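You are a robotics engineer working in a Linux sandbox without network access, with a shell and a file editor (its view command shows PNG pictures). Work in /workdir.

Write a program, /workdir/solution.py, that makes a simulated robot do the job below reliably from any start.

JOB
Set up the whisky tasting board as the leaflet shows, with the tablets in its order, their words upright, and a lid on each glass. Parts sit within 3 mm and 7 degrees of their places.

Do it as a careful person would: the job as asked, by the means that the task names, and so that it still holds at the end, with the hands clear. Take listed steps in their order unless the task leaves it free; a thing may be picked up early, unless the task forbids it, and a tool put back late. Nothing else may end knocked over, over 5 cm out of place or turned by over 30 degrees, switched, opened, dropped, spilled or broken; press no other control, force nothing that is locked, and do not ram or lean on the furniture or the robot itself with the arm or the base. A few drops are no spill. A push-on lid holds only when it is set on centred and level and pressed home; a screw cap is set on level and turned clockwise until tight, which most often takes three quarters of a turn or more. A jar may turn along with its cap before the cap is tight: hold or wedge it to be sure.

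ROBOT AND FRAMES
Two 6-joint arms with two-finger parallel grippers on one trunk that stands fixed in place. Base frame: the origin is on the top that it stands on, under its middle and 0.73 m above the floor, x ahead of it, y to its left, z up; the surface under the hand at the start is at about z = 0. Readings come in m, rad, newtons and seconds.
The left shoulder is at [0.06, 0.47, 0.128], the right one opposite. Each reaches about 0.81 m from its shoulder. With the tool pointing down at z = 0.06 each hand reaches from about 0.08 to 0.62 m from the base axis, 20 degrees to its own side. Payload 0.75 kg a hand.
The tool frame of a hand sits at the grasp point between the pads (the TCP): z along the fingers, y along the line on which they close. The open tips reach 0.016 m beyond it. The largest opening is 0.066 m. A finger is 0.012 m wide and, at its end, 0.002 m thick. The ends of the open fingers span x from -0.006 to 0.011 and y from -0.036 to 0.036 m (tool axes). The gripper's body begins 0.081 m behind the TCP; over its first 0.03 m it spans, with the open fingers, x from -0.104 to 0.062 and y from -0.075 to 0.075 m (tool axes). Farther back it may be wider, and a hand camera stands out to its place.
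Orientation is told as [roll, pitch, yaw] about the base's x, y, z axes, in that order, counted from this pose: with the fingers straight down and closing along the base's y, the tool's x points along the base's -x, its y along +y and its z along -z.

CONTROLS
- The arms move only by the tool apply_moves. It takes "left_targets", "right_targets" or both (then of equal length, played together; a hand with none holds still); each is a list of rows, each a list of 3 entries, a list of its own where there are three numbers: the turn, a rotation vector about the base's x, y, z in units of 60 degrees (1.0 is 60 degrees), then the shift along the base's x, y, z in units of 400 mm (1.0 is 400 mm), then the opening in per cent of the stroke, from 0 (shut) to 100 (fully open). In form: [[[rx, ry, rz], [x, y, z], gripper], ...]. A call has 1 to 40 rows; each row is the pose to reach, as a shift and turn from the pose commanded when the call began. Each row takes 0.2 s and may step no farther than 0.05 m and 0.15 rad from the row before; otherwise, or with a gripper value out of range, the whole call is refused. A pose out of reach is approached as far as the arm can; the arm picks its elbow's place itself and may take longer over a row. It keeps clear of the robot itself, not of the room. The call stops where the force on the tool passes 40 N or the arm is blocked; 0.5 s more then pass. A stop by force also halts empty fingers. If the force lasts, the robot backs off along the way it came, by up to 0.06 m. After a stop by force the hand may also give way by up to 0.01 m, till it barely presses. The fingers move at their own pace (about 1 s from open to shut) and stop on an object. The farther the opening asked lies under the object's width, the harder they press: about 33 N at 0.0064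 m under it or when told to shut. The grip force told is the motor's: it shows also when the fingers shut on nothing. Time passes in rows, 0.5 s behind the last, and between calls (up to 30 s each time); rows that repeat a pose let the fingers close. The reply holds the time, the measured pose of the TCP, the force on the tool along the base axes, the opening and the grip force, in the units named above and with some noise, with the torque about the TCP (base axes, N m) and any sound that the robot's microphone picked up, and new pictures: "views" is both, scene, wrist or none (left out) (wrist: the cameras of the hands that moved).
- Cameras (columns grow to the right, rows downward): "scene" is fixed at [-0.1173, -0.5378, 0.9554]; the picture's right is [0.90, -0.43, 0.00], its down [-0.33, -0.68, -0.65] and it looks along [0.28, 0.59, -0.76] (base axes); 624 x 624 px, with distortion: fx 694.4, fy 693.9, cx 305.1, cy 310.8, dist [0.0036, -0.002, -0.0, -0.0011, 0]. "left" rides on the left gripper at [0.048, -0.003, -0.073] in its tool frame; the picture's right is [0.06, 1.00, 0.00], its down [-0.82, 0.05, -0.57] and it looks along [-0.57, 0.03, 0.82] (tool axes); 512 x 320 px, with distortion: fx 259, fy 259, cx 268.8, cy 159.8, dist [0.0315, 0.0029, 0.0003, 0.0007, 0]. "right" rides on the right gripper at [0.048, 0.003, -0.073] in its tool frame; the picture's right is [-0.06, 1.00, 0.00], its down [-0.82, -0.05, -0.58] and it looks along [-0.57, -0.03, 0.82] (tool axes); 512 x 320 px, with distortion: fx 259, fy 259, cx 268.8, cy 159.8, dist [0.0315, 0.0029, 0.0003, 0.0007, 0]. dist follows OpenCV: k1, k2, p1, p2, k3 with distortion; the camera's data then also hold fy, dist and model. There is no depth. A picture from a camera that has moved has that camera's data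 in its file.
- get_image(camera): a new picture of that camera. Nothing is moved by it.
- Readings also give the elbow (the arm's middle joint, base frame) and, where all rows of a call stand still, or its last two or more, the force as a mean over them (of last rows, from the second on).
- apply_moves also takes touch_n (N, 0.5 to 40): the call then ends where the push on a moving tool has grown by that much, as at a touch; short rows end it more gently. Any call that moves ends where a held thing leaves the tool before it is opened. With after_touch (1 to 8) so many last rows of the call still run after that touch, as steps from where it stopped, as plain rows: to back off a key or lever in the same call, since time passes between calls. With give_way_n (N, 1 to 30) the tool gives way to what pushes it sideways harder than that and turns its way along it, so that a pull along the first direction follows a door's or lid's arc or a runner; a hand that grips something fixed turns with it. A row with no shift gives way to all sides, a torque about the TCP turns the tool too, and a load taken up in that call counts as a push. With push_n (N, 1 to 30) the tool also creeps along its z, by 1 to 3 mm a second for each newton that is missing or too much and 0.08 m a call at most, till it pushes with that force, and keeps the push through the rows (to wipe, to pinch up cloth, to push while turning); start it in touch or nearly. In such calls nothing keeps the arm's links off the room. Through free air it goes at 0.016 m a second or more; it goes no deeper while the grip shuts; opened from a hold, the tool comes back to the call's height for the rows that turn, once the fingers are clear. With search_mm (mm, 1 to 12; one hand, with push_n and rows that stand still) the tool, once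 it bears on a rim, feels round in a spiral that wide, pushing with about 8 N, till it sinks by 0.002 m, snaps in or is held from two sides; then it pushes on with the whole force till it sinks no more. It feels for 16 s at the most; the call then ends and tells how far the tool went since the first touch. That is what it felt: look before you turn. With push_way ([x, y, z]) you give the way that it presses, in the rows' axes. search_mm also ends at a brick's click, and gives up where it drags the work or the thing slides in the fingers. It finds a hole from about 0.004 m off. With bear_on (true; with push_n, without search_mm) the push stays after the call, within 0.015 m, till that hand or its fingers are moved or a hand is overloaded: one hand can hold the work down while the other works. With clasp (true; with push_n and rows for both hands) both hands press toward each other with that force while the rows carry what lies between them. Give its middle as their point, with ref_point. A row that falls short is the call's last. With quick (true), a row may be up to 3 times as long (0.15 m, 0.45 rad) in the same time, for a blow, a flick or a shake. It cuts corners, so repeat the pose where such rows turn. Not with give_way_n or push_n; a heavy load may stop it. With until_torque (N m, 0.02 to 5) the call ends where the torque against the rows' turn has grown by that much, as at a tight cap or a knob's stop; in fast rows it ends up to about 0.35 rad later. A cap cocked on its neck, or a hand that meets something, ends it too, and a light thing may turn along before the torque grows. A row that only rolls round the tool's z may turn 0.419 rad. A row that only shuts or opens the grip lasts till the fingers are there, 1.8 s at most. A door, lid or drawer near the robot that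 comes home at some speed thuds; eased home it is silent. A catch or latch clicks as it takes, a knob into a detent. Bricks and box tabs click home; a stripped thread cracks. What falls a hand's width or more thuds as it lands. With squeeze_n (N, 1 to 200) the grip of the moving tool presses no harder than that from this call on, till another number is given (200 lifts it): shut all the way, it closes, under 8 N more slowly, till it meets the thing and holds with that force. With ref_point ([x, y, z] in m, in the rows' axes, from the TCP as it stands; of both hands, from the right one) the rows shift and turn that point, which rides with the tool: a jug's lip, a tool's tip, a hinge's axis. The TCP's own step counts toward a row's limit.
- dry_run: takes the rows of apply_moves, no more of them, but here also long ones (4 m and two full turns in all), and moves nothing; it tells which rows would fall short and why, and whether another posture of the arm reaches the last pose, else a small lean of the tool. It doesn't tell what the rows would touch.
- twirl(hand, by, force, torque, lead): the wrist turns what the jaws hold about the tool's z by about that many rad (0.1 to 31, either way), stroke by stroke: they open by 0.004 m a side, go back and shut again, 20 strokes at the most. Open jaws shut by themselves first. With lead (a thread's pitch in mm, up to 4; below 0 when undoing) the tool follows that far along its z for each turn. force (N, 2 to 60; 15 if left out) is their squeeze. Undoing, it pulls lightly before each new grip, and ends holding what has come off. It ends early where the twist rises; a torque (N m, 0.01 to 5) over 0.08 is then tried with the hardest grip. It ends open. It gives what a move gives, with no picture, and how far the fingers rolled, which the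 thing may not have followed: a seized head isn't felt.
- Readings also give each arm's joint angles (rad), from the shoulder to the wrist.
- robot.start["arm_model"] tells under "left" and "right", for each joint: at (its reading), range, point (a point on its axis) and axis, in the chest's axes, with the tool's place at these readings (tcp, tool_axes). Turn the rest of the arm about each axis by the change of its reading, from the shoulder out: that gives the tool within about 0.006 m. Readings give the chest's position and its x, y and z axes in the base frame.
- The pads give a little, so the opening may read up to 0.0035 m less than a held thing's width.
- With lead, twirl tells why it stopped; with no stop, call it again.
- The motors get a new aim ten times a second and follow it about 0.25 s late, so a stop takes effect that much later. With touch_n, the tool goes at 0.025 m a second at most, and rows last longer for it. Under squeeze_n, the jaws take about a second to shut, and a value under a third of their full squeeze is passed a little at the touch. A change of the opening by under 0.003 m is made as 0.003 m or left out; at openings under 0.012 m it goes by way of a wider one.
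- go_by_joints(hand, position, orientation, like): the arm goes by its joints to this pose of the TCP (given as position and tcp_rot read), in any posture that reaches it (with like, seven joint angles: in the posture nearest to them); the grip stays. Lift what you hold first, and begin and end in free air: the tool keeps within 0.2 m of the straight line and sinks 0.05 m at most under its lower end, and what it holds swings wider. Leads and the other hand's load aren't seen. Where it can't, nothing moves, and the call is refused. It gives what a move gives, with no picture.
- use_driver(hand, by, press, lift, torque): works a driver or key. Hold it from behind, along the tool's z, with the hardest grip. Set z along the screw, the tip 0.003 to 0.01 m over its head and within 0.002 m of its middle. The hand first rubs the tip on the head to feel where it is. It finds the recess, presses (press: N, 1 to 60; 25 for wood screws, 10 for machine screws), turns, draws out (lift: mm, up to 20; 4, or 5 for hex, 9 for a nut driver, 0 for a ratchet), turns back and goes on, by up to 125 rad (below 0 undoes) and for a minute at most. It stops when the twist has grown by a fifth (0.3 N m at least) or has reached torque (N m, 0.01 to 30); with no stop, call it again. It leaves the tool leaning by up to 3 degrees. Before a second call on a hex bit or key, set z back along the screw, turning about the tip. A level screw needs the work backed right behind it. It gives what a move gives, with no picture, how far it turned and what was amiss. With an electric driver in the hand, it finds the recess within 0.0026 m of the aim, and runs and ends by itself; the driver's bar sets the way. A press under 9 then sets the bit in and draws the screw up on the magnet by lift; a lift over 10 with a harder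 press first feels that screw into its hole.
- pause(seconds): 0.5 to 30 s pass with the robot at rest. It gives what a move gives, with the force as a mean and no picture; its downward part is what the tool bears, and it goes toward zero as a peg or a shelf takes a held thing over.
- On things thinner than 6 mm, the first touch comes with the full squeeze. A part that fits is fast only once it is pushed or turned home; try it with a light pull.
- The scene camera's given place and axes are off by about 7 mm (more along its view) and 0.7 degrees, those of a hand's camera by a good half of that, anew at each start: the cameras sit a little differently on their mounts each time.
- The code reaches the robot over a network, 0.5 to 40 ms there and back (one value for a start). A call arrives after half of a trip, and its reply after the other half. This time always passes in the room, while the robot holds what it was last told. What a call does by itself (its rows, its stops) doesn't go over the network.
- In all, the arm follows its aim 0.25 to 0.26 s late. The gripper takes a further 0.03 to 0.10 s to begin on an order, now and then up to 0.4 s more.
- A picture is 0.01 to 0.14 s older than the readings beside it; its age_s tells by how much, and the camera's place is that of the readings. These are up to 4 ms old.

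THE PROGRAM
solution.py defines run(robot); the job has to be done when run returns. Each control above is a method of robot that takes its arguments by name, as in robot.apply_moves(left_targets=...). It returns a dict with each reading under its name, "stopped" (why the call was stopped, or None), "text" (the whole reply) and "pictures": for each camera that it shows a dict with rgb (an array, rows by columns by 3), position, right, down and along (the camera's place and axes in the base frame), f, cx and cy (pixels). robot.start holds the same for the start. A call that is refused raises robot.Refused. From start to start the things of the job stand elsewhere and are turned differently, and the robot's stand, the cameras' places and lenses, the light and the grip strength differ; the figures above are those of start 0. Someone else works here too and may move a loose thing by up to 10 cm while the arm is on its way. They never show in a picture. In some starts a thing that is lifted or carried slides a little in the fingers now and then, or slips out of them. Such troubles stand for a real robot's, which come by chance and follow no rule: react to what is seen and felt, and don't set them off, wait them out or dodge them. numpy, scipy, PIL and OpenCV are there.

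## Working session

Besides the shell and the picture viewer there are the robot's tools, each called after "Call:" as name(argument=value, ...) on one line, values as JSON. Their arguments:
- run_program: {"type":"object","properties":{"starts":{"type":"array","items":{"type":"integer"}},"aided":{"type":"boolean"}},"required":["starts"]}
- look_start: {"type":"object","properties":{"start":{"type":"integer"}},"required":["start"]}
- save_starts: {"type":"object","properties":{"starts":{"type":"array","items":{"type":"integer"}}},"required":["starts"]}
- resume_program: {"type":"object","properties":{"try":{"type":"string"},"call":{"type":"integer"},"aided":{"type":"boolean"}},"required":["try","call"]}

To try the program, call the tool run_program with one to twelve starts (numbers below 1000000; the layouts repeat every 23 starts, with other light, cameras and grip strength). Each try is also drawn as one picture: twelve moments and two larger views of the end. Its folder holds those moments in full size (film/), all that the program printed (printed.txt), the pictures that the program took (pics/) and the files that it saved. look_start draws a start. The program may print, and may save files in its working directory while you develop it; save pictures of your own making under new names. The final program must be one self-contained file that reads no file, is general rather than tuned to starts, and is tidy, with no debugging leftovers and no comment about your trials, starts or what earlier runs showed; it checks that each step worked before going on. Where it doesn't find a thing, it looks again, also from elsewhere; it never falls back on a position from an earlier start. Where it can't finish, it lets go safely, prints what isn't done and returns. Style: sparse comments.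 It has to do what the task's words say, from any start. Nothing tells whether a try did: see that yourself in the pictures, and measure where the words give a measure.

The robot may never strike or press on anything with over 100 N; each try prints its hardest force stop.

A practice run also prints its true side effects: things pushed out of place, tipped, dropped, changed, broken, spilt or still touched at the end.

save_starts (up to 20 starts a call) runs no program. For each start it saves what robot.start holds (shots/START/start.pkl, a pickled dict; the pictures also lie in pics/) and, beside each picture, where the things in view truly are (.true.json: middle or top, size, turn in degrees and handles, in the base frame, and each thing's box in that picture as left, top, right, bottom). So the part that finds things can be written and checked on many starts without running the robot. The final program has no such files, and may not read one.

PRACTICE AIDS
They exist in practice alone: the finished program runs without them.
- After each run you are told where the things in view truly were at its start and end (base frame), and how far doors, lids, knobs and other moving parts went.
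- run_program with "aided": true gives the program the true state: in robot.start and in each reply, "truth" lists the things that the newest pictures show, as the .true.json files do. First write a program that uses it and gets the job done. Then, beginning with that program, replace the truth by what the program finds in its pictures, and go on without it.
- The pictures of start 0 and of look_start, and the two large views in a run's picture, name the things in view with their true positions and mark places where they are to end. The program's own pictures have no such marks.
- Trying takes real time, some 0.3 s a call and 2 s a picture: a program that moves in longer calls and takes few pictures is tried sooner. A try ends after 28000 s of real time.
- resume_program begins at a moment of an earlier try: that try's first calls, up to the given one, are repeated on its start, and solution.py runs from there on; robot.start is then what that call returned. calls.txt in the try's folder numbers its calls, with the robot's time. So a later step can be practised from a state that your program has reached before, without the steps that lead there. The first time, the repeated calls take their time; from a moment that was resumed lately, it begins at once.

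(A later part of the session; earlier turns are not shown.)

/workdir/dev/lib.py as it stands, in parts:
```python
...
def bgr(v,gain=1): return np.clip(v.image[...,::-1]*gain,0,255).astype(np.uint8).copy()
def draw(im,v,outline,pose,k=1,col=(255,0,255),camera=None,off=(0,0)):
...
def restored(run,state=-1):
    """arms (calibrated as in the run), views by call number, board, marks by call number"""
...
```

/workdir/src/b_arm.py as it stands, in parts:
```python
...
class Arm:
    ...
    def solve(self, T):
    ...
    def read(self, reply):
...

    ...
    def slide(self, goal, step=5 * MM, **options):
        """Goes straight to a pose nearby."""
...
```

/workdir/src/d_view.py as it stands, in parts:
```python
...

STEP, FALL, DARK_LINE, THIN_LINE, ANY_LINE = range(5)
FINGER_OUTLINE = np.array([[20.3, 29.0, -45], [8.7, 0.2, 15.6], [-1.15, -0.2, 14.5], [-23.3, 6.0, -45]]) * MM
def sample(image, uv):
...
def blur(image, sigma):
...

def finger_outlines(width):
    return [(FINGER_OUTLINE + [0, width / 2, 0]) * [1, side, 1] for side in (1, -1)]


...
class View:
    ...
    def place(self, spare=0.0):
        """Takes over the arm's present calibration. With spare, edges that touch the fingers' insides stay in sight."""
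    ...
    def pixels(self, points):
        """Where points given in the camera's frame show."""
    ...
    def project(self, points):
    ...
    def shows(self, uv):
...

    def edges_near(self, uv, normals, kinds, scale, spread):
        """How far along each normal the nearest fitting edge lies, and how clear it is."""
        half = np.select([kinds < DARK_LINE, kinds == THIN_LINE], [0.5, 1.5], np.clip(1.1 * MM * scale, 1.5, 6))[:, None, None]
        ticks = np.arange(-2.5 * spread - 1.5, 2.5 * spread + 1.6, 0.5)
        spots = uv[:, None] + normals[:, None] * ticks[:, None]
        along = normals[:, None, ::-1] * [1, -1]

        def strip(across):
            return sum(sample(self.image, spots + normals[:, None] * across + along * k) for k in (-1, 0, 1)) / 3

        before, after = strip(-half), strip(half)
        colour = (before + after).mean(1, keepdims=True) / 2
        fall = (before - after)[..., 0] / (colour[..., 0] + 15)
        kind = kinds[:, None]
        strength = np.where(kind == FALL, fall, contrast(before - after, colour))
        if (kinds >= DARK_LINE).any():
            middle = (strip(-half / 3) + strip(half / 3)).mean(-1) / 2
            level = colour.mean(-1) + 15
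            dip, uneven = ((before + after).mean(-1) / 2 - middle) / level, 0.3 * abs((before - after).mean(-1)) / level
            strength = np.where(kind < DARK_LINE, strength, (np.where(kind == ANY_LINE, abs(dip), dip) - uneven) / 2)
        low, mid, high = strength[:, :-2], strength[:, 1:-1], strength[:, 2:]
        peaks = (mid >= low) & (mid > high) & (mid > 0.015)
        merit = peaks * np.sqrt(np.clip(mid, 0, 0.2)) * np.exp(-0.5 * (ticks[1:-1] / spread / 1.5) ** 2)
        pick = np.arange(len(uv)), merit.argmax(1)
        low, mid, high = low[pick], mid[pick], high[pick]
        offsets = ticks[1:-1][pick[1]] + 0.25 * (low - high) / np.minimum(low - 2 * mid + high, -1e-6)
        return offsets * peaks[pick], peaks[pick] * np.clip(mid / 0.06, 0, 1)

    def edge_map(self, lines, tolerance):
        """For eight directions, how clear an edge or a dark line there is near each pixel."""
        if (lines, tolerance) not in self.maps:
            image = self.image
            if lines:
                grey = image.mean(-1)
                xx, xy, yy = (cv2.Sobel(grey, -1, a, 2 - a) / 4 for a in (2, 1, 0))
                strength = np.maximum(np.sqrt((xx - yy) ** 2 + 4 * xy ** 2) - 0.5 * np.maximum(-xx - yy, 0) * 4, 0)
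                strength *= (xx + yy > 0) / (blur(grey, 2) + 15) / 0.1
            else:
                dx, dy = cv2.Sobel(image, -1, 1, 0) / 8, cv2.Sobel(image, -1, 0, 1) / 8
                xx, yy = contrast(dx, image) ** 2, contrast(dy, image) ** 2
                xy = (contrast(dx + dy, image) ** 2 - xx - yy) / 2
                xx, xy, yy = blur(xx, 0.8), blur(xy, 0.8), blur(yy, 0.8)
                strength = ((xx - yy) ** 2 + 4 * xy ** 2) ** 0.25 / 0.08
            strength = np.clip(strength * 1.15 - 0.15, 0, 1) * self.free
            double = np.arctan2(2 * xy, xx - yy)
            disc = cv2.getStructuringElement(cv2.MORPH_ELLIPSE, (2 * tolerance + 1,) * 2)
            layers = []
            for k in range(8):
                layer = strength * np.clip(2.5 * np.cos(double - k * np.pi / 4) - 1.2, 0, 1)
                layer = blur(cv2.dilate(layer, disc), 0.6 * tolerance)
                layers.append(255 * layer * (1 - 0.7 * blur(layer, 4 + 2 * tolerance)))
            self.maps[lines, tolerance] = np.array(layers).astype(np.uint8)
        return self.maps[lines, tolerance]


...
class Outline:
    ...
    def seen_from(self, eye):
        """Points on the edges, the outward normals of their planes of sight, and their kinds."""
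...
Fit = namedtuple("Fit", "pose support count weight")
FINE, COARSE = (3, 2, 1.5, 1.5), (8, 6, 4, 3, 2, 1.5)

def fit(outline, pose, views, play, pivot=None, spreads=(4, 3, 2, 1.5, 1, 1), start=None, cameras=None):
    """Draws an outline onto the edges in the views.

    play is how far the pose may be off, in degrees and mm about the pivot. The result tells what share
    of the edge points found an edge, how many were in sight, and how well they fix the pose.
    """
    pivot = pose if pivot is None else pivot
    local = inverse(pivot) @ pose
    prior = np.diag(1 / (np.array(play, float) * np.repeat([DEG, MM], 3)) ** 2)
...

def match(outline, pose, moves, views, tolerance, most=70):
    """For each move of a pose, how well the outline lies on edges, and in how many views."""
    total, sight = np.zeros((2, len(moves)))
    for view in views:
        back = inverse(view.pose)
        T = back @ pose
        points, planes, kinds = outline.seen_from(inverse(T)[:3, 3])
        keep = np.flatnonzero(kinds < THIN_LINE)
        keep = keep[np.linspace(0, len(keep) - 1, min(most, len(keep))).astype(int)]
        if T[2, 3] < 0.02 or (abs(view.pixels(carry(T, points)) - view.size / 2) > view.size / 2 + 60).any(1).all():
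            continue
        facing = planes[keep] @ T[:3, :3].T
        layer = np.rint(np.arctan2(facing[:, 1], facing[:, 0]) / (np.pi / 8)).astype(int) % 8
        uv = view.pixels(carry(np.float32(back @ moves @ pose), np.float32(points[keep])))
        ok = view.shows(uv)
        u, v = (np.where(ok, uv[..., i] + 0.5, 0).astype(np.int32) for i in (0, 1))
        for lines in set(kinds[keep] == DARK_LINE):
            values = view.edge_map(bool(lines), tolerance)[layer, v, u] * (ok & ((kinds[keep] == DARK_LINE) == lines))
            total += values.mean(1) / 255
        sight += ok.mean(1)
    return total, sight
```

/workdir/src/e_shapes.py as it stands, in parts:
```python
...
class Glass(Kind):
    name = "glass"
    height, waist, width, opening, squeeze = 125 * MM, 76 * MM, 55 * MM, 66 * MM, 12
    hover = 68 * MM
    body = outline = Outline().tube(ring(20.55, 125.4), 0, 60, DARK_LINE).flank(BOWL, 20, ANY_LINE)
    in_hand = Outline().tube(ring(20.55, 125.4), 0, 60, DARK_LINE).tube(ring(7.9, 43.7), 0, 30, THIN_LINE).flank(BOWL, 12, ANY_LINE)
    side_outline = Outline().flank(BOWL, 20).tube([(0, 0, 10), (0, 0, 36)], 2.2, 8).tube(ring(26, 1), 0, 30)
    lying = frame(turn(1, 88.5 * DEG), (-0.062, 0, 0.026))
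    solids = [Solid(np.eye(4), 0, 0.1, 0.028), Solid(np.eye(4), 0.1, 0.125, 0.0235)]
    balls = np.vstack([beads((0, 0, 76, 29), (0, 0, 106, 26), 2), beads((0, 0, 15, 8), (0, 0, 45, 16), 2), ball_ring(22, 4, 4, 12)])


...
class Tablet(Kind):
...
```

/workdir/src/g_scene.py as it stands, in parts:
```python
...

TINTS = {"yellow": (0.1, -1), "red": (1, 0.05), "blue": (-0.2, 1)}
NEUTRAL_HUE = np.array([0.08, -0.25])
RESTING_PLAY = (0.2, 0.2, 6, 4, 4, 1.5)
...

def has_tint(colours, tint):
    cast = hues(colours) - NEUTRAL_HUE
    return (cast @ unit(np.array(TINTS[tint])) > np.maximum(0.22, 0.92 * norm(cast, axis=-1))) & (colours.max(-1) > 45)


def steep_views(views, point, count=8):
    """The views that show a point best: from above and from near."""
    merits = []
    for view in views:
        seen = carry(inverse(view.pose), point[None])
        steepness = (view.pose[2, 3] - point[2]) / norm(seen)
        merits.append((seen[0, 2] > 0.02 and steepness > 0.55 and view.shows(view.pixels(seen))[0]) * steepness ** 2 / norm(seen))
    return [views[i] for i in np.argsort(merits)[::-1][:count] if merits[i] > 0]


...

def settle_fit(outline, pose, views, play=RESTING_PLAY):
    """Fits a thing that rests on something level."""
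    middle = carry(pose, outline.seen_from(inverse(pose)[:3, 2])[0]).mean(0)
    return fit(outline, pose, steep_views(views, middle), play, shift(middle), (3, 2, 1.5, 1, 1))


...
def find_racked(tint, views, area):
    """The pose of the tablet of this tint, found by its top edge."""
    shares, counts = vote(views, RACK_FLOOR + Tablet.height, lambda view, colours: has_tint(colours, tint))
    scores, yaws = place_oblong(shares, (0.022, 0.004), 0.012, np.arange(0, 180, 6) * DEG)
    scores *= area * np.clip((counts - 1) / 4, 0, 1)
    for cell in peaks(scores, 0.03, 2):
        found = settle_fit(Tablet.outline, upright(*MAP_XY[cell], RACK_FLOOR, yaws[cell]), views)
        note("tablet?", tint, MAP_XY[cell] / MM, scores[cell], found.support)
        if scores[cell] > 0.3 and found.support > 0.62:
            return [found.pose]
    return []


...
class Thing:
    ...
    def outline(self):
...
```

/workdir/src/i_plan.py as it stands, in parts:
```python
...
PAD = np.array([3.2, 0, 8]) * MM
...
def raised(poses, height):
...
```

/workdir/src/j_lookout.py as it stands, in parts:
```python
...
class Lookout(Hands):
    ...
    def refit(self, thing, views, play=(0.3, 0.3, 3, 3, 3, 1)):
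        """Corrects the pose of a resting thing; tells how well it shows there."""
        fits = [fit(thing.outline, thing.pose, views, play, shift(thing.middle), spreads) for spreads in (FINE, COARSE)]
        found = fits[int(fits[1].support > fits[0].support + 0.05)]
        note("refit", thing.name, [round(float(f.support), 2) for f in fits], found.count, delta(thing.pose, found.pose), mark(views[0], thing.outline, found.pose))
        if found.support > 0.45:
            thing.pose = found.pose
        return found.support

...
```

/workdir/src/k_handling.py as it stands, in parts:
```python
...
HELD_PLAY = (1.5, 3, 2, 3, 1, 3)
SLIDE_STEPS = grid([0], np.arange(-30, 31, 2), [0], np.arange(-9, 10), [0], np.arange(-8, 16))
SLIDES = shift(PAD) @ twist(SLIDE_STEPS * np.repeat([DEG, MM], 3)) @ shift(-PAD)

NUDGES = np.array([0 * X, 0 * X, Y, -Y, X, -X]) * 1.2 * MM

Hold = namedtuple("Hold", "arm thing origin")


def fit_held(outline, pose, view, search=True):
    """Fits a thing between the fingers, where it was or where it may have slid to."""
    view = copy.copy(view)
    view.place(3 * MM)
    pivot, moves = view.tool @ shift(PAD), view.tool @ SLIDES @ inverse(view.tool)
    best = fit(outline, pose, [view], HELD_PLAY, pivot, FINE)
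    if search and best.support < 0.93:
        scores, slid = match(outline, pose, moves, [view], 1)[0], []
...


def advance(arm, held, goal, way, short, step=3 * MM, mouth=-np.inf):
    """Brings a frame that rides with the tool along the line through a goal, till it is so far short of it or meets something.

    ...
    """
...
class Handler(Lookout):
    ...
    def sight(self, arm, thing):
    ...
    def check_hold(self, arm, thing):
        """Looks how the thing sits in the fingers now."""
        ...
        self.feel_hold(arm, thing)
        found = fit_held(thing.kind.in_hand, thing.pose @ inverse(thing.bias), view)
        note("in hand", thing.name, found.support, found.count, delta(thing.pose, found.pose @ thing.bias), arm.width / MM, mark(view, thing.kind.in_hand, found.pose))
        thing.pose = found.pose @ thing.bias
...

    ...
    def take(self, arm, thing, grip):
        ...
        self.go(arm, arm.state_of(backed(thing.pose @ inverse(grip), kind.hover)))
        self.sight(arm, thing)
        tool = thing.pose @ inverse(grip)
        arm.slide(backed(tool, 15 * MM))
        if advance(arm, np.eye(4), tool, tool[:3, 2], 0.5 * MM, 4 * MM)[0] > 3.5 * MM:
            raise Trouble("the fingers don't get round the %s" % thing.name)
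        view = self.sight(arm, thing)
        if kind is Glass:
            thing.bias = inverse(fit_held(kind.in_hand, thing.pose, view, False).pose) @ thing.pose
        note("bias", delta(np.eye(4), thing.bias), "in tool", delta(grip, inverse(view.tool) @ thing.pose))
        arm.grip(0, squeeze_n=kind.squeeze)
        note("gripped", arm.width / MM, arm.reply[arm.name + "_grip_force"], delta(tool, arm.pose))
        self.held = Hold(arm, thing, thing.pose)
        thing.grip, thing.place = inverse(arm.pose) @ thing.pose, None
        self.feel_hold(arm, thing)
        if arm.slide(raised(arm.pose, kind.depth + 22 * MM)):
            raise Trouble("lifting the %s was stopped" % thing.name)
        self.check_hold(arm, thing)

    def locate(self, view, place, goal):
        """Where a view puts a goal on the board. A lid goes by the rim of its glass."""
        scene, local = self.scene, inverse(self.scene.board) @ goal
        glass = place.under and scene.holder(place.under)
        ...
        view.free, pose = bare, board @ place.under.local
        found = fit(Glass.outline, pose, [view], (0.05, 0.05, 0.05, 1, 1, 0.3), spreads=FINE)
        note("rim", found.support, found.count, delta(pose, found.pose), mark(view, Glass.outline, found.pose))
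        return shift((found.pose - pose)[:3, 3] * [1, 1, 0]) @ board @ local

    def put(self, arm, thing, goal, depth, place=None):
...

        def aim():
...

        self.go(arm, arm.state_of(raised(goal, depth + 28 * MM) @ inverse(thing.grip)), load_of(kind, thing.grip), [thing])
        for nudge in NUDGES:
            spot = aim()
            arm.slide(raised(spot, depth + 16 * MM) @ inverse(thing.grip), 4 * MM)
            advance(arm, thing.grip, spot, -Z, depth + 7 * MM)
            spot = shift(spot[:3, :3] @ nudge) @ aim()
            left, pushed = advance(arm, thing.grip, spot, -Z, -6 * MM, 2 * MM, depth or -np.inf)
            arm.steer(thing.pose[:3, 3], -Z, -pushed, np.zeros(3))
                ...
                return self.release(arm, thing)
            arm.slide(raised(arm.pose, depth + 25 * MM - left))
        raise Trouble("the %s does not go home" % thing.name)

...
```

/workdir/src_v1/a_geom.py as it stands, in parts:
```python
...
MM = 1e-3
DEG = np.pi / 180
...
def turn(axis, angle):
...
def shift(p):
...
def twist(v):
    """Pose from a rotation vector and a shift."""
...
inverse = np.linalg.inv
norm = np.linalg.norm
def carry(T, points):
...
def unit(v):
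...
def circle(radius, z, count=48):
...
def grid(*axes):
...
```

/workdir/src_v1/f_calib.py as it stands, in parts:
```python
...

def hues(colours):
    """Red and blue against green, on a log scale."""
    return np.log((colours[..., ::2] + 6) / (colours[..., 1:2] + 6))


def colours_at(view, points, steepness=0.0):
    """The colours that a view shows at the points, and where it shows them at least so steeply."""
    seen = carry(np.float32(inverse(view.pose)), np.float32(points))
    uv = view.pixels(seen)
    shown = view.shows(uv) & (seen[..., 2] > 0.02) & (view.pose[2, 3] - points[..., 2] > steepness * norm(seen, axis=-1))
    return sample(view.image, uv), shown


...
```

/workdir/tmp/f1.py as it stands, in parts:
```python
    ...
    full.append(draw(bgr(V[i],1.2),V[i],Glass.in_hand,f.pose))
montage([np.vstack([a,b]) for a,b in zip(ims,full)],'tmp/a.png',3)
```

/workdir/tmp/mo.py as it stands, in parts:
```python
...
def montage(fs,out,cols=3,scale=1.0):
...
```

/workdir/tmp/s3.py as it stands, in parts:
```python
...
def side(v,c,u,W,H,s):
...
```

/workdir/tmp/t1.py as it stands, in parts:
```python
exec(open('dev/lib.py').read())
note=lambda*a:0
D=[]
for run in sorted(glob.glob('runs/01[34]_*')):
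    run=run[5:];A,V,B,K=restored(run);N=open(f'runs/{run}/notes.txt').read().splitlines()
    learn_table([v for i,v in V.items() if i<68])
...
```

```bash
cd /workdir && cat > tmp/tabs.py <<'E'
exec(open('dev/lib.py').read())
note=lambda*a:0
def delta(A,B): return np.r_[Rotation.from_matrix(B[:3,:3]@A[:3,:3].T).as_rotvec()/DEG,(B-A)[:3,3]/MM].round(1)
D=[]
for run in sorted(glob.glob('runs/01[34]_*')):
    run=run[5:];A,V,B,K=restored(run);N=open(f'runs/{run}/notes.txt').read().splitlines()
    for l in N:
        w=l.split()
        if ' tablet' in l and w[1] in('in','refit') and int(w[0]) in V and int(w[0]) in K:
            v=V[int(w[0])];v.o=None;D.append((run,int(w[0]),w[1],w[w.index('tablet')-1],v,K[int(w[0])][0]))
E
cat > tmp/t2.py <<'E'
exec(open('tmp/tabs.py').read())
T={"yellow":(-1,-1,.45,.3),"red":(1,.5,.22,.2),"blue":(-.3,1,-.2,.15)}
rng=np.random.default_rng(1);ims=[]
for k in rng.choice(len(D),24,replace=False):
    run,i,what,t,v,pose=D[k];a,b,c,w=T[t];s=np.clip((hues(v.image)@[a,b]-c)/w,0,1)*np.clip((v.image.max(-1)-20)/20,0,1)
    z=np.s_[20:220,140:400];ims.append(np.hstack([bgr(v,1.1)[z],np.repeat((255*s[z]).astype(np.uint8)[...,None],3,2)]))
    ims[-1]=cv2.resize(ims[-1],None,fx=.75,fy=.75,interpolation=cv2.INTER_AREA)
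montage(ims,'tmp/a.png',4)
E
python3 tmp/t2.py
```

```text
(no output)
```

View /workdir/tmp/a.png

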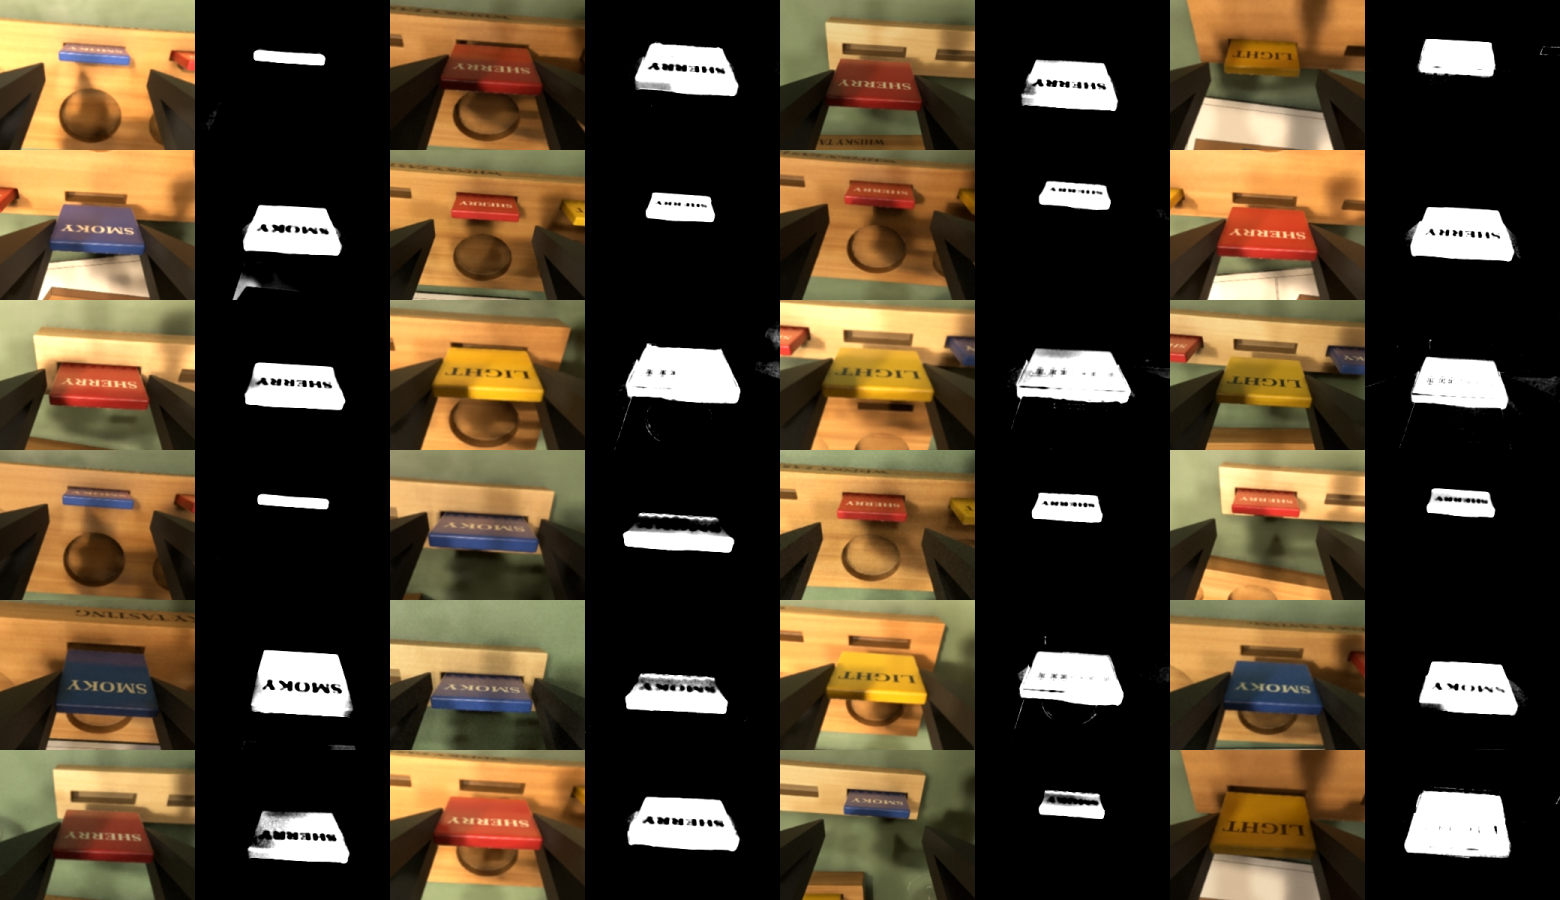

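```bash
cd /workdir && grep -n "start=\|cameras=\|has_tint\|TINTS\|NEUTRAL" src/*.py | cut -c1-140; python3 - <<'E'
p='src/d_view.py';s=open(p).read()
s=s.replace('''STEP, FALL, DARK_LINE''','''# Each tint is told by a sum of the red and the blue hue: their weights, where it begins and how softly.
TINTS = {"yellow": (-1, -1, 0.45, 0.3), "red": (1, 0.5, 0.22, 0.2), "blue": (-0.3, 1, -0.22, 0.15)}
STEP, FALL, DARK_LINE''',1)
s=s.replace('''def finger_outlines(''','''def hues(colours):
    """Red and blue against green, on a log scale."""
    return np.log((colours[..., ::2] + 6) / (colours[..., 1:2] + 6))


def tint_of(colours, tint):
    """From 0 to 1, how clearly colours have a tablet's tint."""
    *weights, start, softness = np.float32(TINTS[tint])
    return np.clip((hues(colours) @ weights - start) / softness, 0, 1) * np.clip(colours.max(-1) / 20 - 1, 0, 1)


def finger_outlines(''',1)
s=s.replace('''    def edges_near(self, uv, normals, kinds, scale, spread):
        """How far along each normal the nearest fitting edge lies, and how clear it is."""
''','''    def layer(self, tint):
        """The picture, or a grey one that is light where it has a tint."""
        if tint and tint not in self.maps:
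            self.maps[tint] = np.dstack([100 + 100 * blur(tint_of(self.image, tint), 0.6)] * 3)
        return self.maps[tint] if tint else self.image

    def edges_near(self, uv, normals, kinds, scale, spread, tint):
        """How far along each normal the nearest fitting edge lies, and how clear it is."""
''')
s=s.replace("sample(self.image, spots + normals","sample(self.layer(tint), spots + normals")
s=s.replace("def edge_map(self, lines, tolerance):","def edge_map(self, lines, tolerance, tint):").replace("if (lines, tolerance) not in self.maps:\n            image = self.image","if (lines, tolerance, tint) not in self.maps:\n            image = self.layer(tint)").replace("self.maps[lines, tolerance]","self.maps[lines, tolerance, tint]")
a=s.index('def fit(');b=s.index('def match(')
s=s[:a]+'''def fit(outline, pose, views, play, pivot=None, spreads=(4, 3, 2, 1.5, 1, 1), tint=None):
    """Draws an outline onto the edges in the views; with a tint, first onto the border of that tint.

    play is how far the pose may be off, in degrees and mm about the pivot. The result tells what share
    of the edge points found an edge, how many were in sight, and how well they fix the pose.
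    """
    pivot = pose if pivot is None else pivot
    local = inverse(pivot) @ pose
    prior = np.diag(1 / (np.array(play, float) * np.repeat([DEG, MM], 3)) ** 2)
    change = np.zeros(6)
    for layer, spread in [(tint, spread) for spread in spreads] + [(None, 1)] * (3 if tint else 0):
        placed, rows = twist(change) @ local, [np.zeros((0, 8))]
        for view in views:
            T = inverse(view.pose) @ pivot @ placed
            points, planes, kinds = outline.seen_from(inverse(T)[:3, 3])
            seen, facing = carry(T, points), planes @ T[:3, :3].T
            uv = view.pixels(seen)
            ok = view.shows(uv) & (seen[:, 2] > 15 * MM)
            if ok.any():
                scale = view.focal[0] / seen[ok, 2]
                offsets, clarity = view.edges_near(uv[ok], unit(facing[ok, :2]), kinds[ok], scale, spread, layer)
                lever, push = carry(placed, points[ok]) - change[3:], planes[ok] @ placed[:3, :3].T
                gain = scale / norm(facing[ok, :2], axis=1)
                rows.append(np.c_[np.c_[np.cross(lever, push), push] * gain[:, None], offsets, clarity])
        rows = np.vstack(rows)
        slopes, offsets, clarity = rows[:, :6], rows[:, 6], rows[:, 7]
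        step = np.zeros(6)
        for width in np.array([2, 1.4, 1, 1, 1]) * spread * 0.6:
            trust = clarity / (1 + ((offsets - slopes @ step) / width) ** 2) ** 2 / (0.3 + 0.3 * spread) ** 2
            weight = slopes.T @ (slopes * trust[:, None])
            step = np.linalg.solve(weight + prior, slopes.T @ (trust * offsets) - prior @ change)
        change = change + step
        if layer == tint:
            hits = np.minimum(2 * clarity, 1) * (abs(offsets - slopes @ step) < spread)
    return Fit(pivot @ twist(change) @ local, hits.sum() / max(len(hits), 1), len(hits), weight)


'''+s[b:]
s=s.replace("def match(outline, pose, moves, views, tolerance, most=70):","def match(outline, pose, moves, views, tolerance, most=70, tint=None):").replace("view.edge_map(bool(lines), tolerance)","view.edge_map(bool(lines), tolerance, tint)")
open(p,'w').write(s)

p='src/f_calib.py';s=open(p).read()
a=s.index('def hues(');b=s.index('def colours_at(')
s=s[:a]+s[b:];open(p,'w').write(s)

p='src/g_scene.py';s=open(p).read()
s=s.replace('''TINTS = {"yellow": (0.1, -1), "red": (1, 0.05), "blue": (-0.2, 1)}
''','''PRINTED_TINTS = {"yellow": (0.1, -1), "red": (1, 0.05), "blue": (-0.2, 1)}
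''')
a=s.index('def has_tint(');b=s.index('def steep_views(')
s=s[:a]+s[b:]
s=s.replace("has_tint(colours, tint))","tint_of(colours, tint))").replace("unit(np.array(TINTS[tint]))","unit(np.array(PRINTED_TINTS[tint]))")
s=s.replace("def settle_fit(outline, pose, views, play=RESTING_PLAY):","def settle_fit(outline, pose, views, play=RESTING_PLAY, tint=None):").replace("shift(middle), (3, 2, 1.5, 1, 1))","shift(middle), (3, 2, 1.5, 1.5 if tint else 1, 1.5 if tint else 1), tint)")
s=s.replace("yaws[cell]), views)\n        note(\"tablet?\"","yaws[cell]), views, tint=tint)\n        note(\"tablet?\"")
open(p,'w').write(s)

p='src/j_lookout.py';s=open(p).read()
s=s.replace("shift(thing.middle), spreads) for","shift(thing.middle), spreads, thing.tint) for")
open(p,'w').write(s)

p='src/k_handling.py';s=open(p).read()
a=s.index('def fit_held(');b=s.index('def advance(')
s=s[:a]+'''def fit_held(outline, pose, view, tint=None):
    """Fits a thing between the fingers, where it was or where it may have slid to."""
    view = copy.copy(view)
    view.place(20 * MM if tint else 3 * MM)
    pivot, moves = view.tool @ shift(PAD), view.tool @ SLIDES @ inverse(view.tool)
    best = fit(outline, pose, [view], HELD_PLAY, pivot, FINE, tint)
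    if best.support < 0.93:
        scores, slid = match(outline, pose, moves, [view], 1, tint=tint)[0], []
        for _ in range(5):
            pick = scores.argmax()
            scores[norm((SLIDE_STEPS - SLIDE_STEPS[pick]) * [0, 0.4, 0, 1, 0, 1], axis=1) < 3] = 0
            slid.append(fit(outline, moves[pick] @ pose, [view], HELD_PLAY, pivot, (4, *FINE), tint))
        other = max(slid, key=lambda found: found.support * min(found.count / max(best.count, 1), 1))
        note("  slid?", best.support, best.count, other.support, other.count, delta(best.pose, other.pose))
        if other.support > best.support + 0.07:
            best = other
    return best


def foot_bias(pose, view):
    """The bowl bends the view of a held glass. Tells how to tip its fit so that the foot lies on its faint outline."""
    eye = (inverse(pose) @ view.pose)[:3, 3]
    arc = circle(26.3, 2, 150) * MM
    clear = norm(np.cross(unit(arc - eye), Z * Glass.waist - eye), axis=1) > 30.5 * MM
    arc = arc[clear & view.shows(view.project(carry(pose, arc)))]
    if len(arc) < 45:
        return np.eye(4)
    offsets = grid(*[np.arange(-15, 16) * 0.2 * MM] * 2, [0])
    light = np.log(view.image.mean(-1) + 15)
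    inner, on, outer = (sample(light, view.project(carry(pose, arc * size + offsets[:, None]))) for size in (0.965, 1, 1.035))
    scores = np.sqrt(np.minimum(abs(inner + outer - 2 * on), 0.1)).mean(1)
    offset = offsets[scores.argmax()]
    note("foot", len(arc), offset / MM, scores.max() / np.median(scores))
    if scores.max() < 1.4 * np.median(scores) or norm(offset) > 2.7 * MM:
        return np.eye(4)
    top = shift(Z * Glass.height)
    return top @ twist(np.r_[np.cross(offset, Z) / Glass.height, 0, 0, 0]) @ inverse(top)


'''+s[b:]
s=s.replace("thing.pose @ inverse(thing.bias), view)\n        note(\"in hand\"","thing.pose @ inverse(thing.bias), view, thing.tint)\n        note(\"in hand\"")
s=s.replace('''        view = self.sight(arm, thing)
        if kind is Glass:
            thing.bias = inverse(fit_held(kind.in_hand, thing.pose, view, False).pose) @ thing.pose
        note("bias", delta(np.eye(4), thing.bias), "in tool", delta(grip, inverse(view.tool) @ thing.pose))
''','''        self.sight(arm, thing)
        note("in tool", delta(grip, inverse(arm.pose) @ thing.pose))
''')
s=s.replace('''        thing.grip, thing.place = inverse(arm.pose) @ thing.pose, None
''','''        thing.grip, thing.place, thing.bias = inverse(arm.pose) @ thing.pose, None, np.eye(4)
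''')
s=s.replace('''was stopped" % thing.name)
        self.check_hold(arm, thing)
''','''was stopped" % thing.name)
        view = self.check_hold(arm, thing)
        if kind is Glass:
            thing.bias = foot_bias(thing.pose, view)
            thing.grip = thing.grip @ thing.bias
''')
s=s.replace('''        found = fit(Glass.outline, pose, [view], (0.05, 0.05, 0.05, 1, 1, 0.3), spreads=FINE)
''','''        found = fit(Glass.outline, glass.pose, [view], (0.05, 0.05, 0.05, 1, 1, 0.3), spreads=FINE)
''')
s=s.replace('''        return shift((found.pose - pose)[:3, 3] * [1, 1, 0]) @ board @ local
''','''        if found.count > 15 and found.support > 0.7:
            glass.pose = shift((found.pose - glass.pose)[:3, 3] * [1, 1, 0]) @ glass.pose
        return shift((glass.pose - pose)[:3, 3] * [0.7, 0.7, 0]) @ board @ local
''')
s=s.replace('''        for nudge in NUDGES:
''','''        nudge = np.zeros(3)
        for attempt in range(6):
''')
s=s.replace('''            spot = shift(spot[:3, :3] @ nudge) @ aim()
''','''            spot, grip = shift(nudge) @ aim(), thing.grip
''')
s=s.replace('''            arm.slide(raised(arm.pose, depth + 25 * MM - left))
''','''            # A thing that bears on one side of a rim swings toward that side.
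            swing = (thing.pose - arm.pose @ grip)[:3, 3] * [1, 1, 0]
            nudge = 1.1 * MM * (-unit(swing) if norm(swing) > 1 * MM else turn(2, 2.4 * attempt) @ X * (attempt > 0))
            arm.slide(raised(arm.pose, depth + 25 * MM - left))
''')
s=s.replace('''NUDGES = np.array([0 * X, 0 * X, Y, -Y, X, -X]) * 1.2 * MM

''','\n').replace('@ shift(-PAD)\n\n\nHold','@ shift(-PAD)\n\nHold')
open(p,'w').write(s)
p='src/e_shapes.py';s=open(p).read()
s=s.replace("55 * MM, 66 * MM, 12","55 * MM, 66 * MM, 20");open(p,'w').write(s)
E
cat > tmp/t3.py <<'E'
exec(open('tmp/tabs.py').read())
rng=np.random.default_rng(0);E=[];S=[];DD=[]
for run,i,what,t,v,pose in D:
    if what=='in':
        f=fit_held(Tablet.in_hand,pose,v,t);G1=inverse(v.tool)@f.pose;errs=[]
        for _ in range(3):
            s=rng.choice([.2,.5,1]);d=np.array([0,rng.uniform(-15,15)*DEG,0,rng.uniform(-4,4)*MM,0,rng.uniform(-8,3)*MM])*s
            g=fit_held(Tablet.in_hand,v.tool@shift(PAD)@twist(d)@shift(-PAD)@G1,v,t);errs.append(norm((g.pose-f.pose)[:2,3])/MM)
        E+=errs;S.append(f.support);dd=delta(pose,f.pose);DD.append(dd)
        if max(errs)>.7 or f.support<.75 or norm(dd[3:5])>.8: print(run,i,t,'%.2f'%f.support,f.count,dd,np.array(errs))
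print(len(S),np.percentile(S,[0,10,50]),np.percentile(E,[50,90,99,100]),np.mean(DD,0),np.std(DD,0))
E
python3 tmp/t3.py
```

```text
src/d_view.py:202:def fit(outline, pose, views, play, pivot=None, spreads=(4, 3, 2, 1.5, 1, 1), start=None, cameras=None):
src/g_scene.py:5:TINTS = {"yellow": (0.1, -1), "red": (1, 0.05), "blue": (-0.2, 1)}
src/g_scene.py:6:NEUTRAL_HUE = np.array([0.08, -0.25])
src/g_scene.py:28:def has_tint(colours, tint):
src/g_scene.py:29:    cast = hues(colours) - NEUTRAL_HUE
src/g_scene.py:30:    return (cast @ unit(np.array(TINTS[tint])) > np.maximum(0.22, 0.92 * norm(cast, axis=-1))) & (colours.max(-1) > 45)
src/g_scene.py:99:    shares, counts = vote(views, RACK_FLOOR + Tablet.height, lambda view, colours: has_tint(colours, tint))
src/g_scene.py:130:    casts = hues(np.median(seen, (0, 2))) - NEUTRAL_HUE
src/g_scene.py:131:    agreement = {order: min(unit(cast) @ unit(np.array(TINTS[tint])) * min(norm(cast) / 0.25, 1) for cast, tint in zip(ca
src/g_scene.py:132:                 for order in permutations(TINTS)}
src/j_lookout.py:57:        return len(self.scene.things) == len(TINTS) + sum(WANTED.values())
src/j_lookout.py:62:        for tint in set(TINTS) - {thing.tint for thing in scene.things}:
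013_start18 81 yellow 0.97 64 [-1.2  4.6  0.7 -2.6 -0.8 -4.4] [0.06 0.06 0.4 ]
013_start18 124 red 0.81 64 [ 0.3  0.2  0.1  0.1  0.  -0.4] [9.82 0.   0.01]
013_start18 195 blue 0.70 64 [-0.   0.1  0.   0.1  0.  -0.4] [0.01 0.01 0.01]
013_start3 82 yellow 0.84 64 [-0.3  0.  -0.2 -0.  -0.1 -0. ] [0.02 0.01 1.25]
013_start3 90 yellow 0.92 64 [-1.   1.7 -0.6 -1.  -0.4 -0.2] [0.04 0.03 0.02]
013_start3 184 blue 0.91 64 [  1.2 -10.2   0.4   4.4   0.7   7.5] [1.15 1.02 0.98]
013_start9 143 red 0.80 64 [-0.  -0.3 -0.1 -0.2  0.1  0.6] [1.32 1.38 1.38]
014_start48 85 yellow 0.92 64 [-0.2  6.2 -0.6 -1.6  0.   2.2] [0.05 0.   0.02]
014_start48 87 yellow 0.94 64 [ 1.1  5.3  0.  -0.8  0.1  1.4] [0.01 0.01 0.01]
014_start51 84 yellow 0.84 64 [-0.3  2.4 -0.5 -1.7 -0.   0.1] [0.47 0.53 0.28]
014_start51 89 yellow 0.88 64 [-0.1  2.7 -0.3 -1.9  0.1  0.1] [0.11 0.13 0.06]
014_start52 162 blue 0.79 64 [  1.  -14.1   0.5  10.3   0.8   1.6] [7.61 0.64 0.18]
014_start52 164 blue 0.89 64 [ 2.8 -6.4  1.4  4.7  1.9  0.4] [0.82 0.77 0.78]
014_start52 176 blue 0.79 64 [ -1.7 -14.   -0.   10.4  -1.1   1.2] [0.12 1.42 0.3 ]
014_start53 88 yellow 0.91 64 [-0.4  2.6 -0.1 -1.6 -0.1 -0.5] [0.01 0.02 0.03]
85 [0.7  0.8  0.89] [0.01 0.17 1.4  9.82] [-0.09 -0.25 -0.06  0.18  0.01  0.19] [0.51 2.76 0.27 1.8  0.29 1.04]
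```

```bash
cd /workdir && cat > tmp/t4.py <<'E'
exec(open('tmp/tabs.py').read())
ims=[]
W=eval(sys.argv[1])
for run,i,what,t,v,pose in D:
    if (run[9:],i) in W and what=='in':
        f=fit_held(Tablet.in_hand,pose,v,t);v=copy.copy(v);v.place(.02);z=np.s_[40:220,160:380];k=1.7;off=np.array([160,40])
        a=cv2.resize(bgr(v,1.2)[z],None,fx=k,fy=k,interpolation=cv2.INTER_CUBIC);b=cv2.resize(v.layer(t)[z].astype(np.uint8),None,fx=k,fy=k)
        draw(a,v,Tablet.in_hand,pose,k,(0,255,0),off=off);draw(a,v,Tablet.in_hand,f.pose,k,off=off);draw(b,v,Tablet.in_hand,f.pose,k,off=off);cv2.putText(a,run[9:]+' %d'%i,(3,14),0,.5,(0,255,255))
        ims.append(np.hstack([a,b]))
montage(ims,'tmp/a.png',2)
E
python3 tmp/t4.py "[('3',184),('52',162),('52',176),('51',89),('18',81),('9',143)]"
```

```text
(no output)
```

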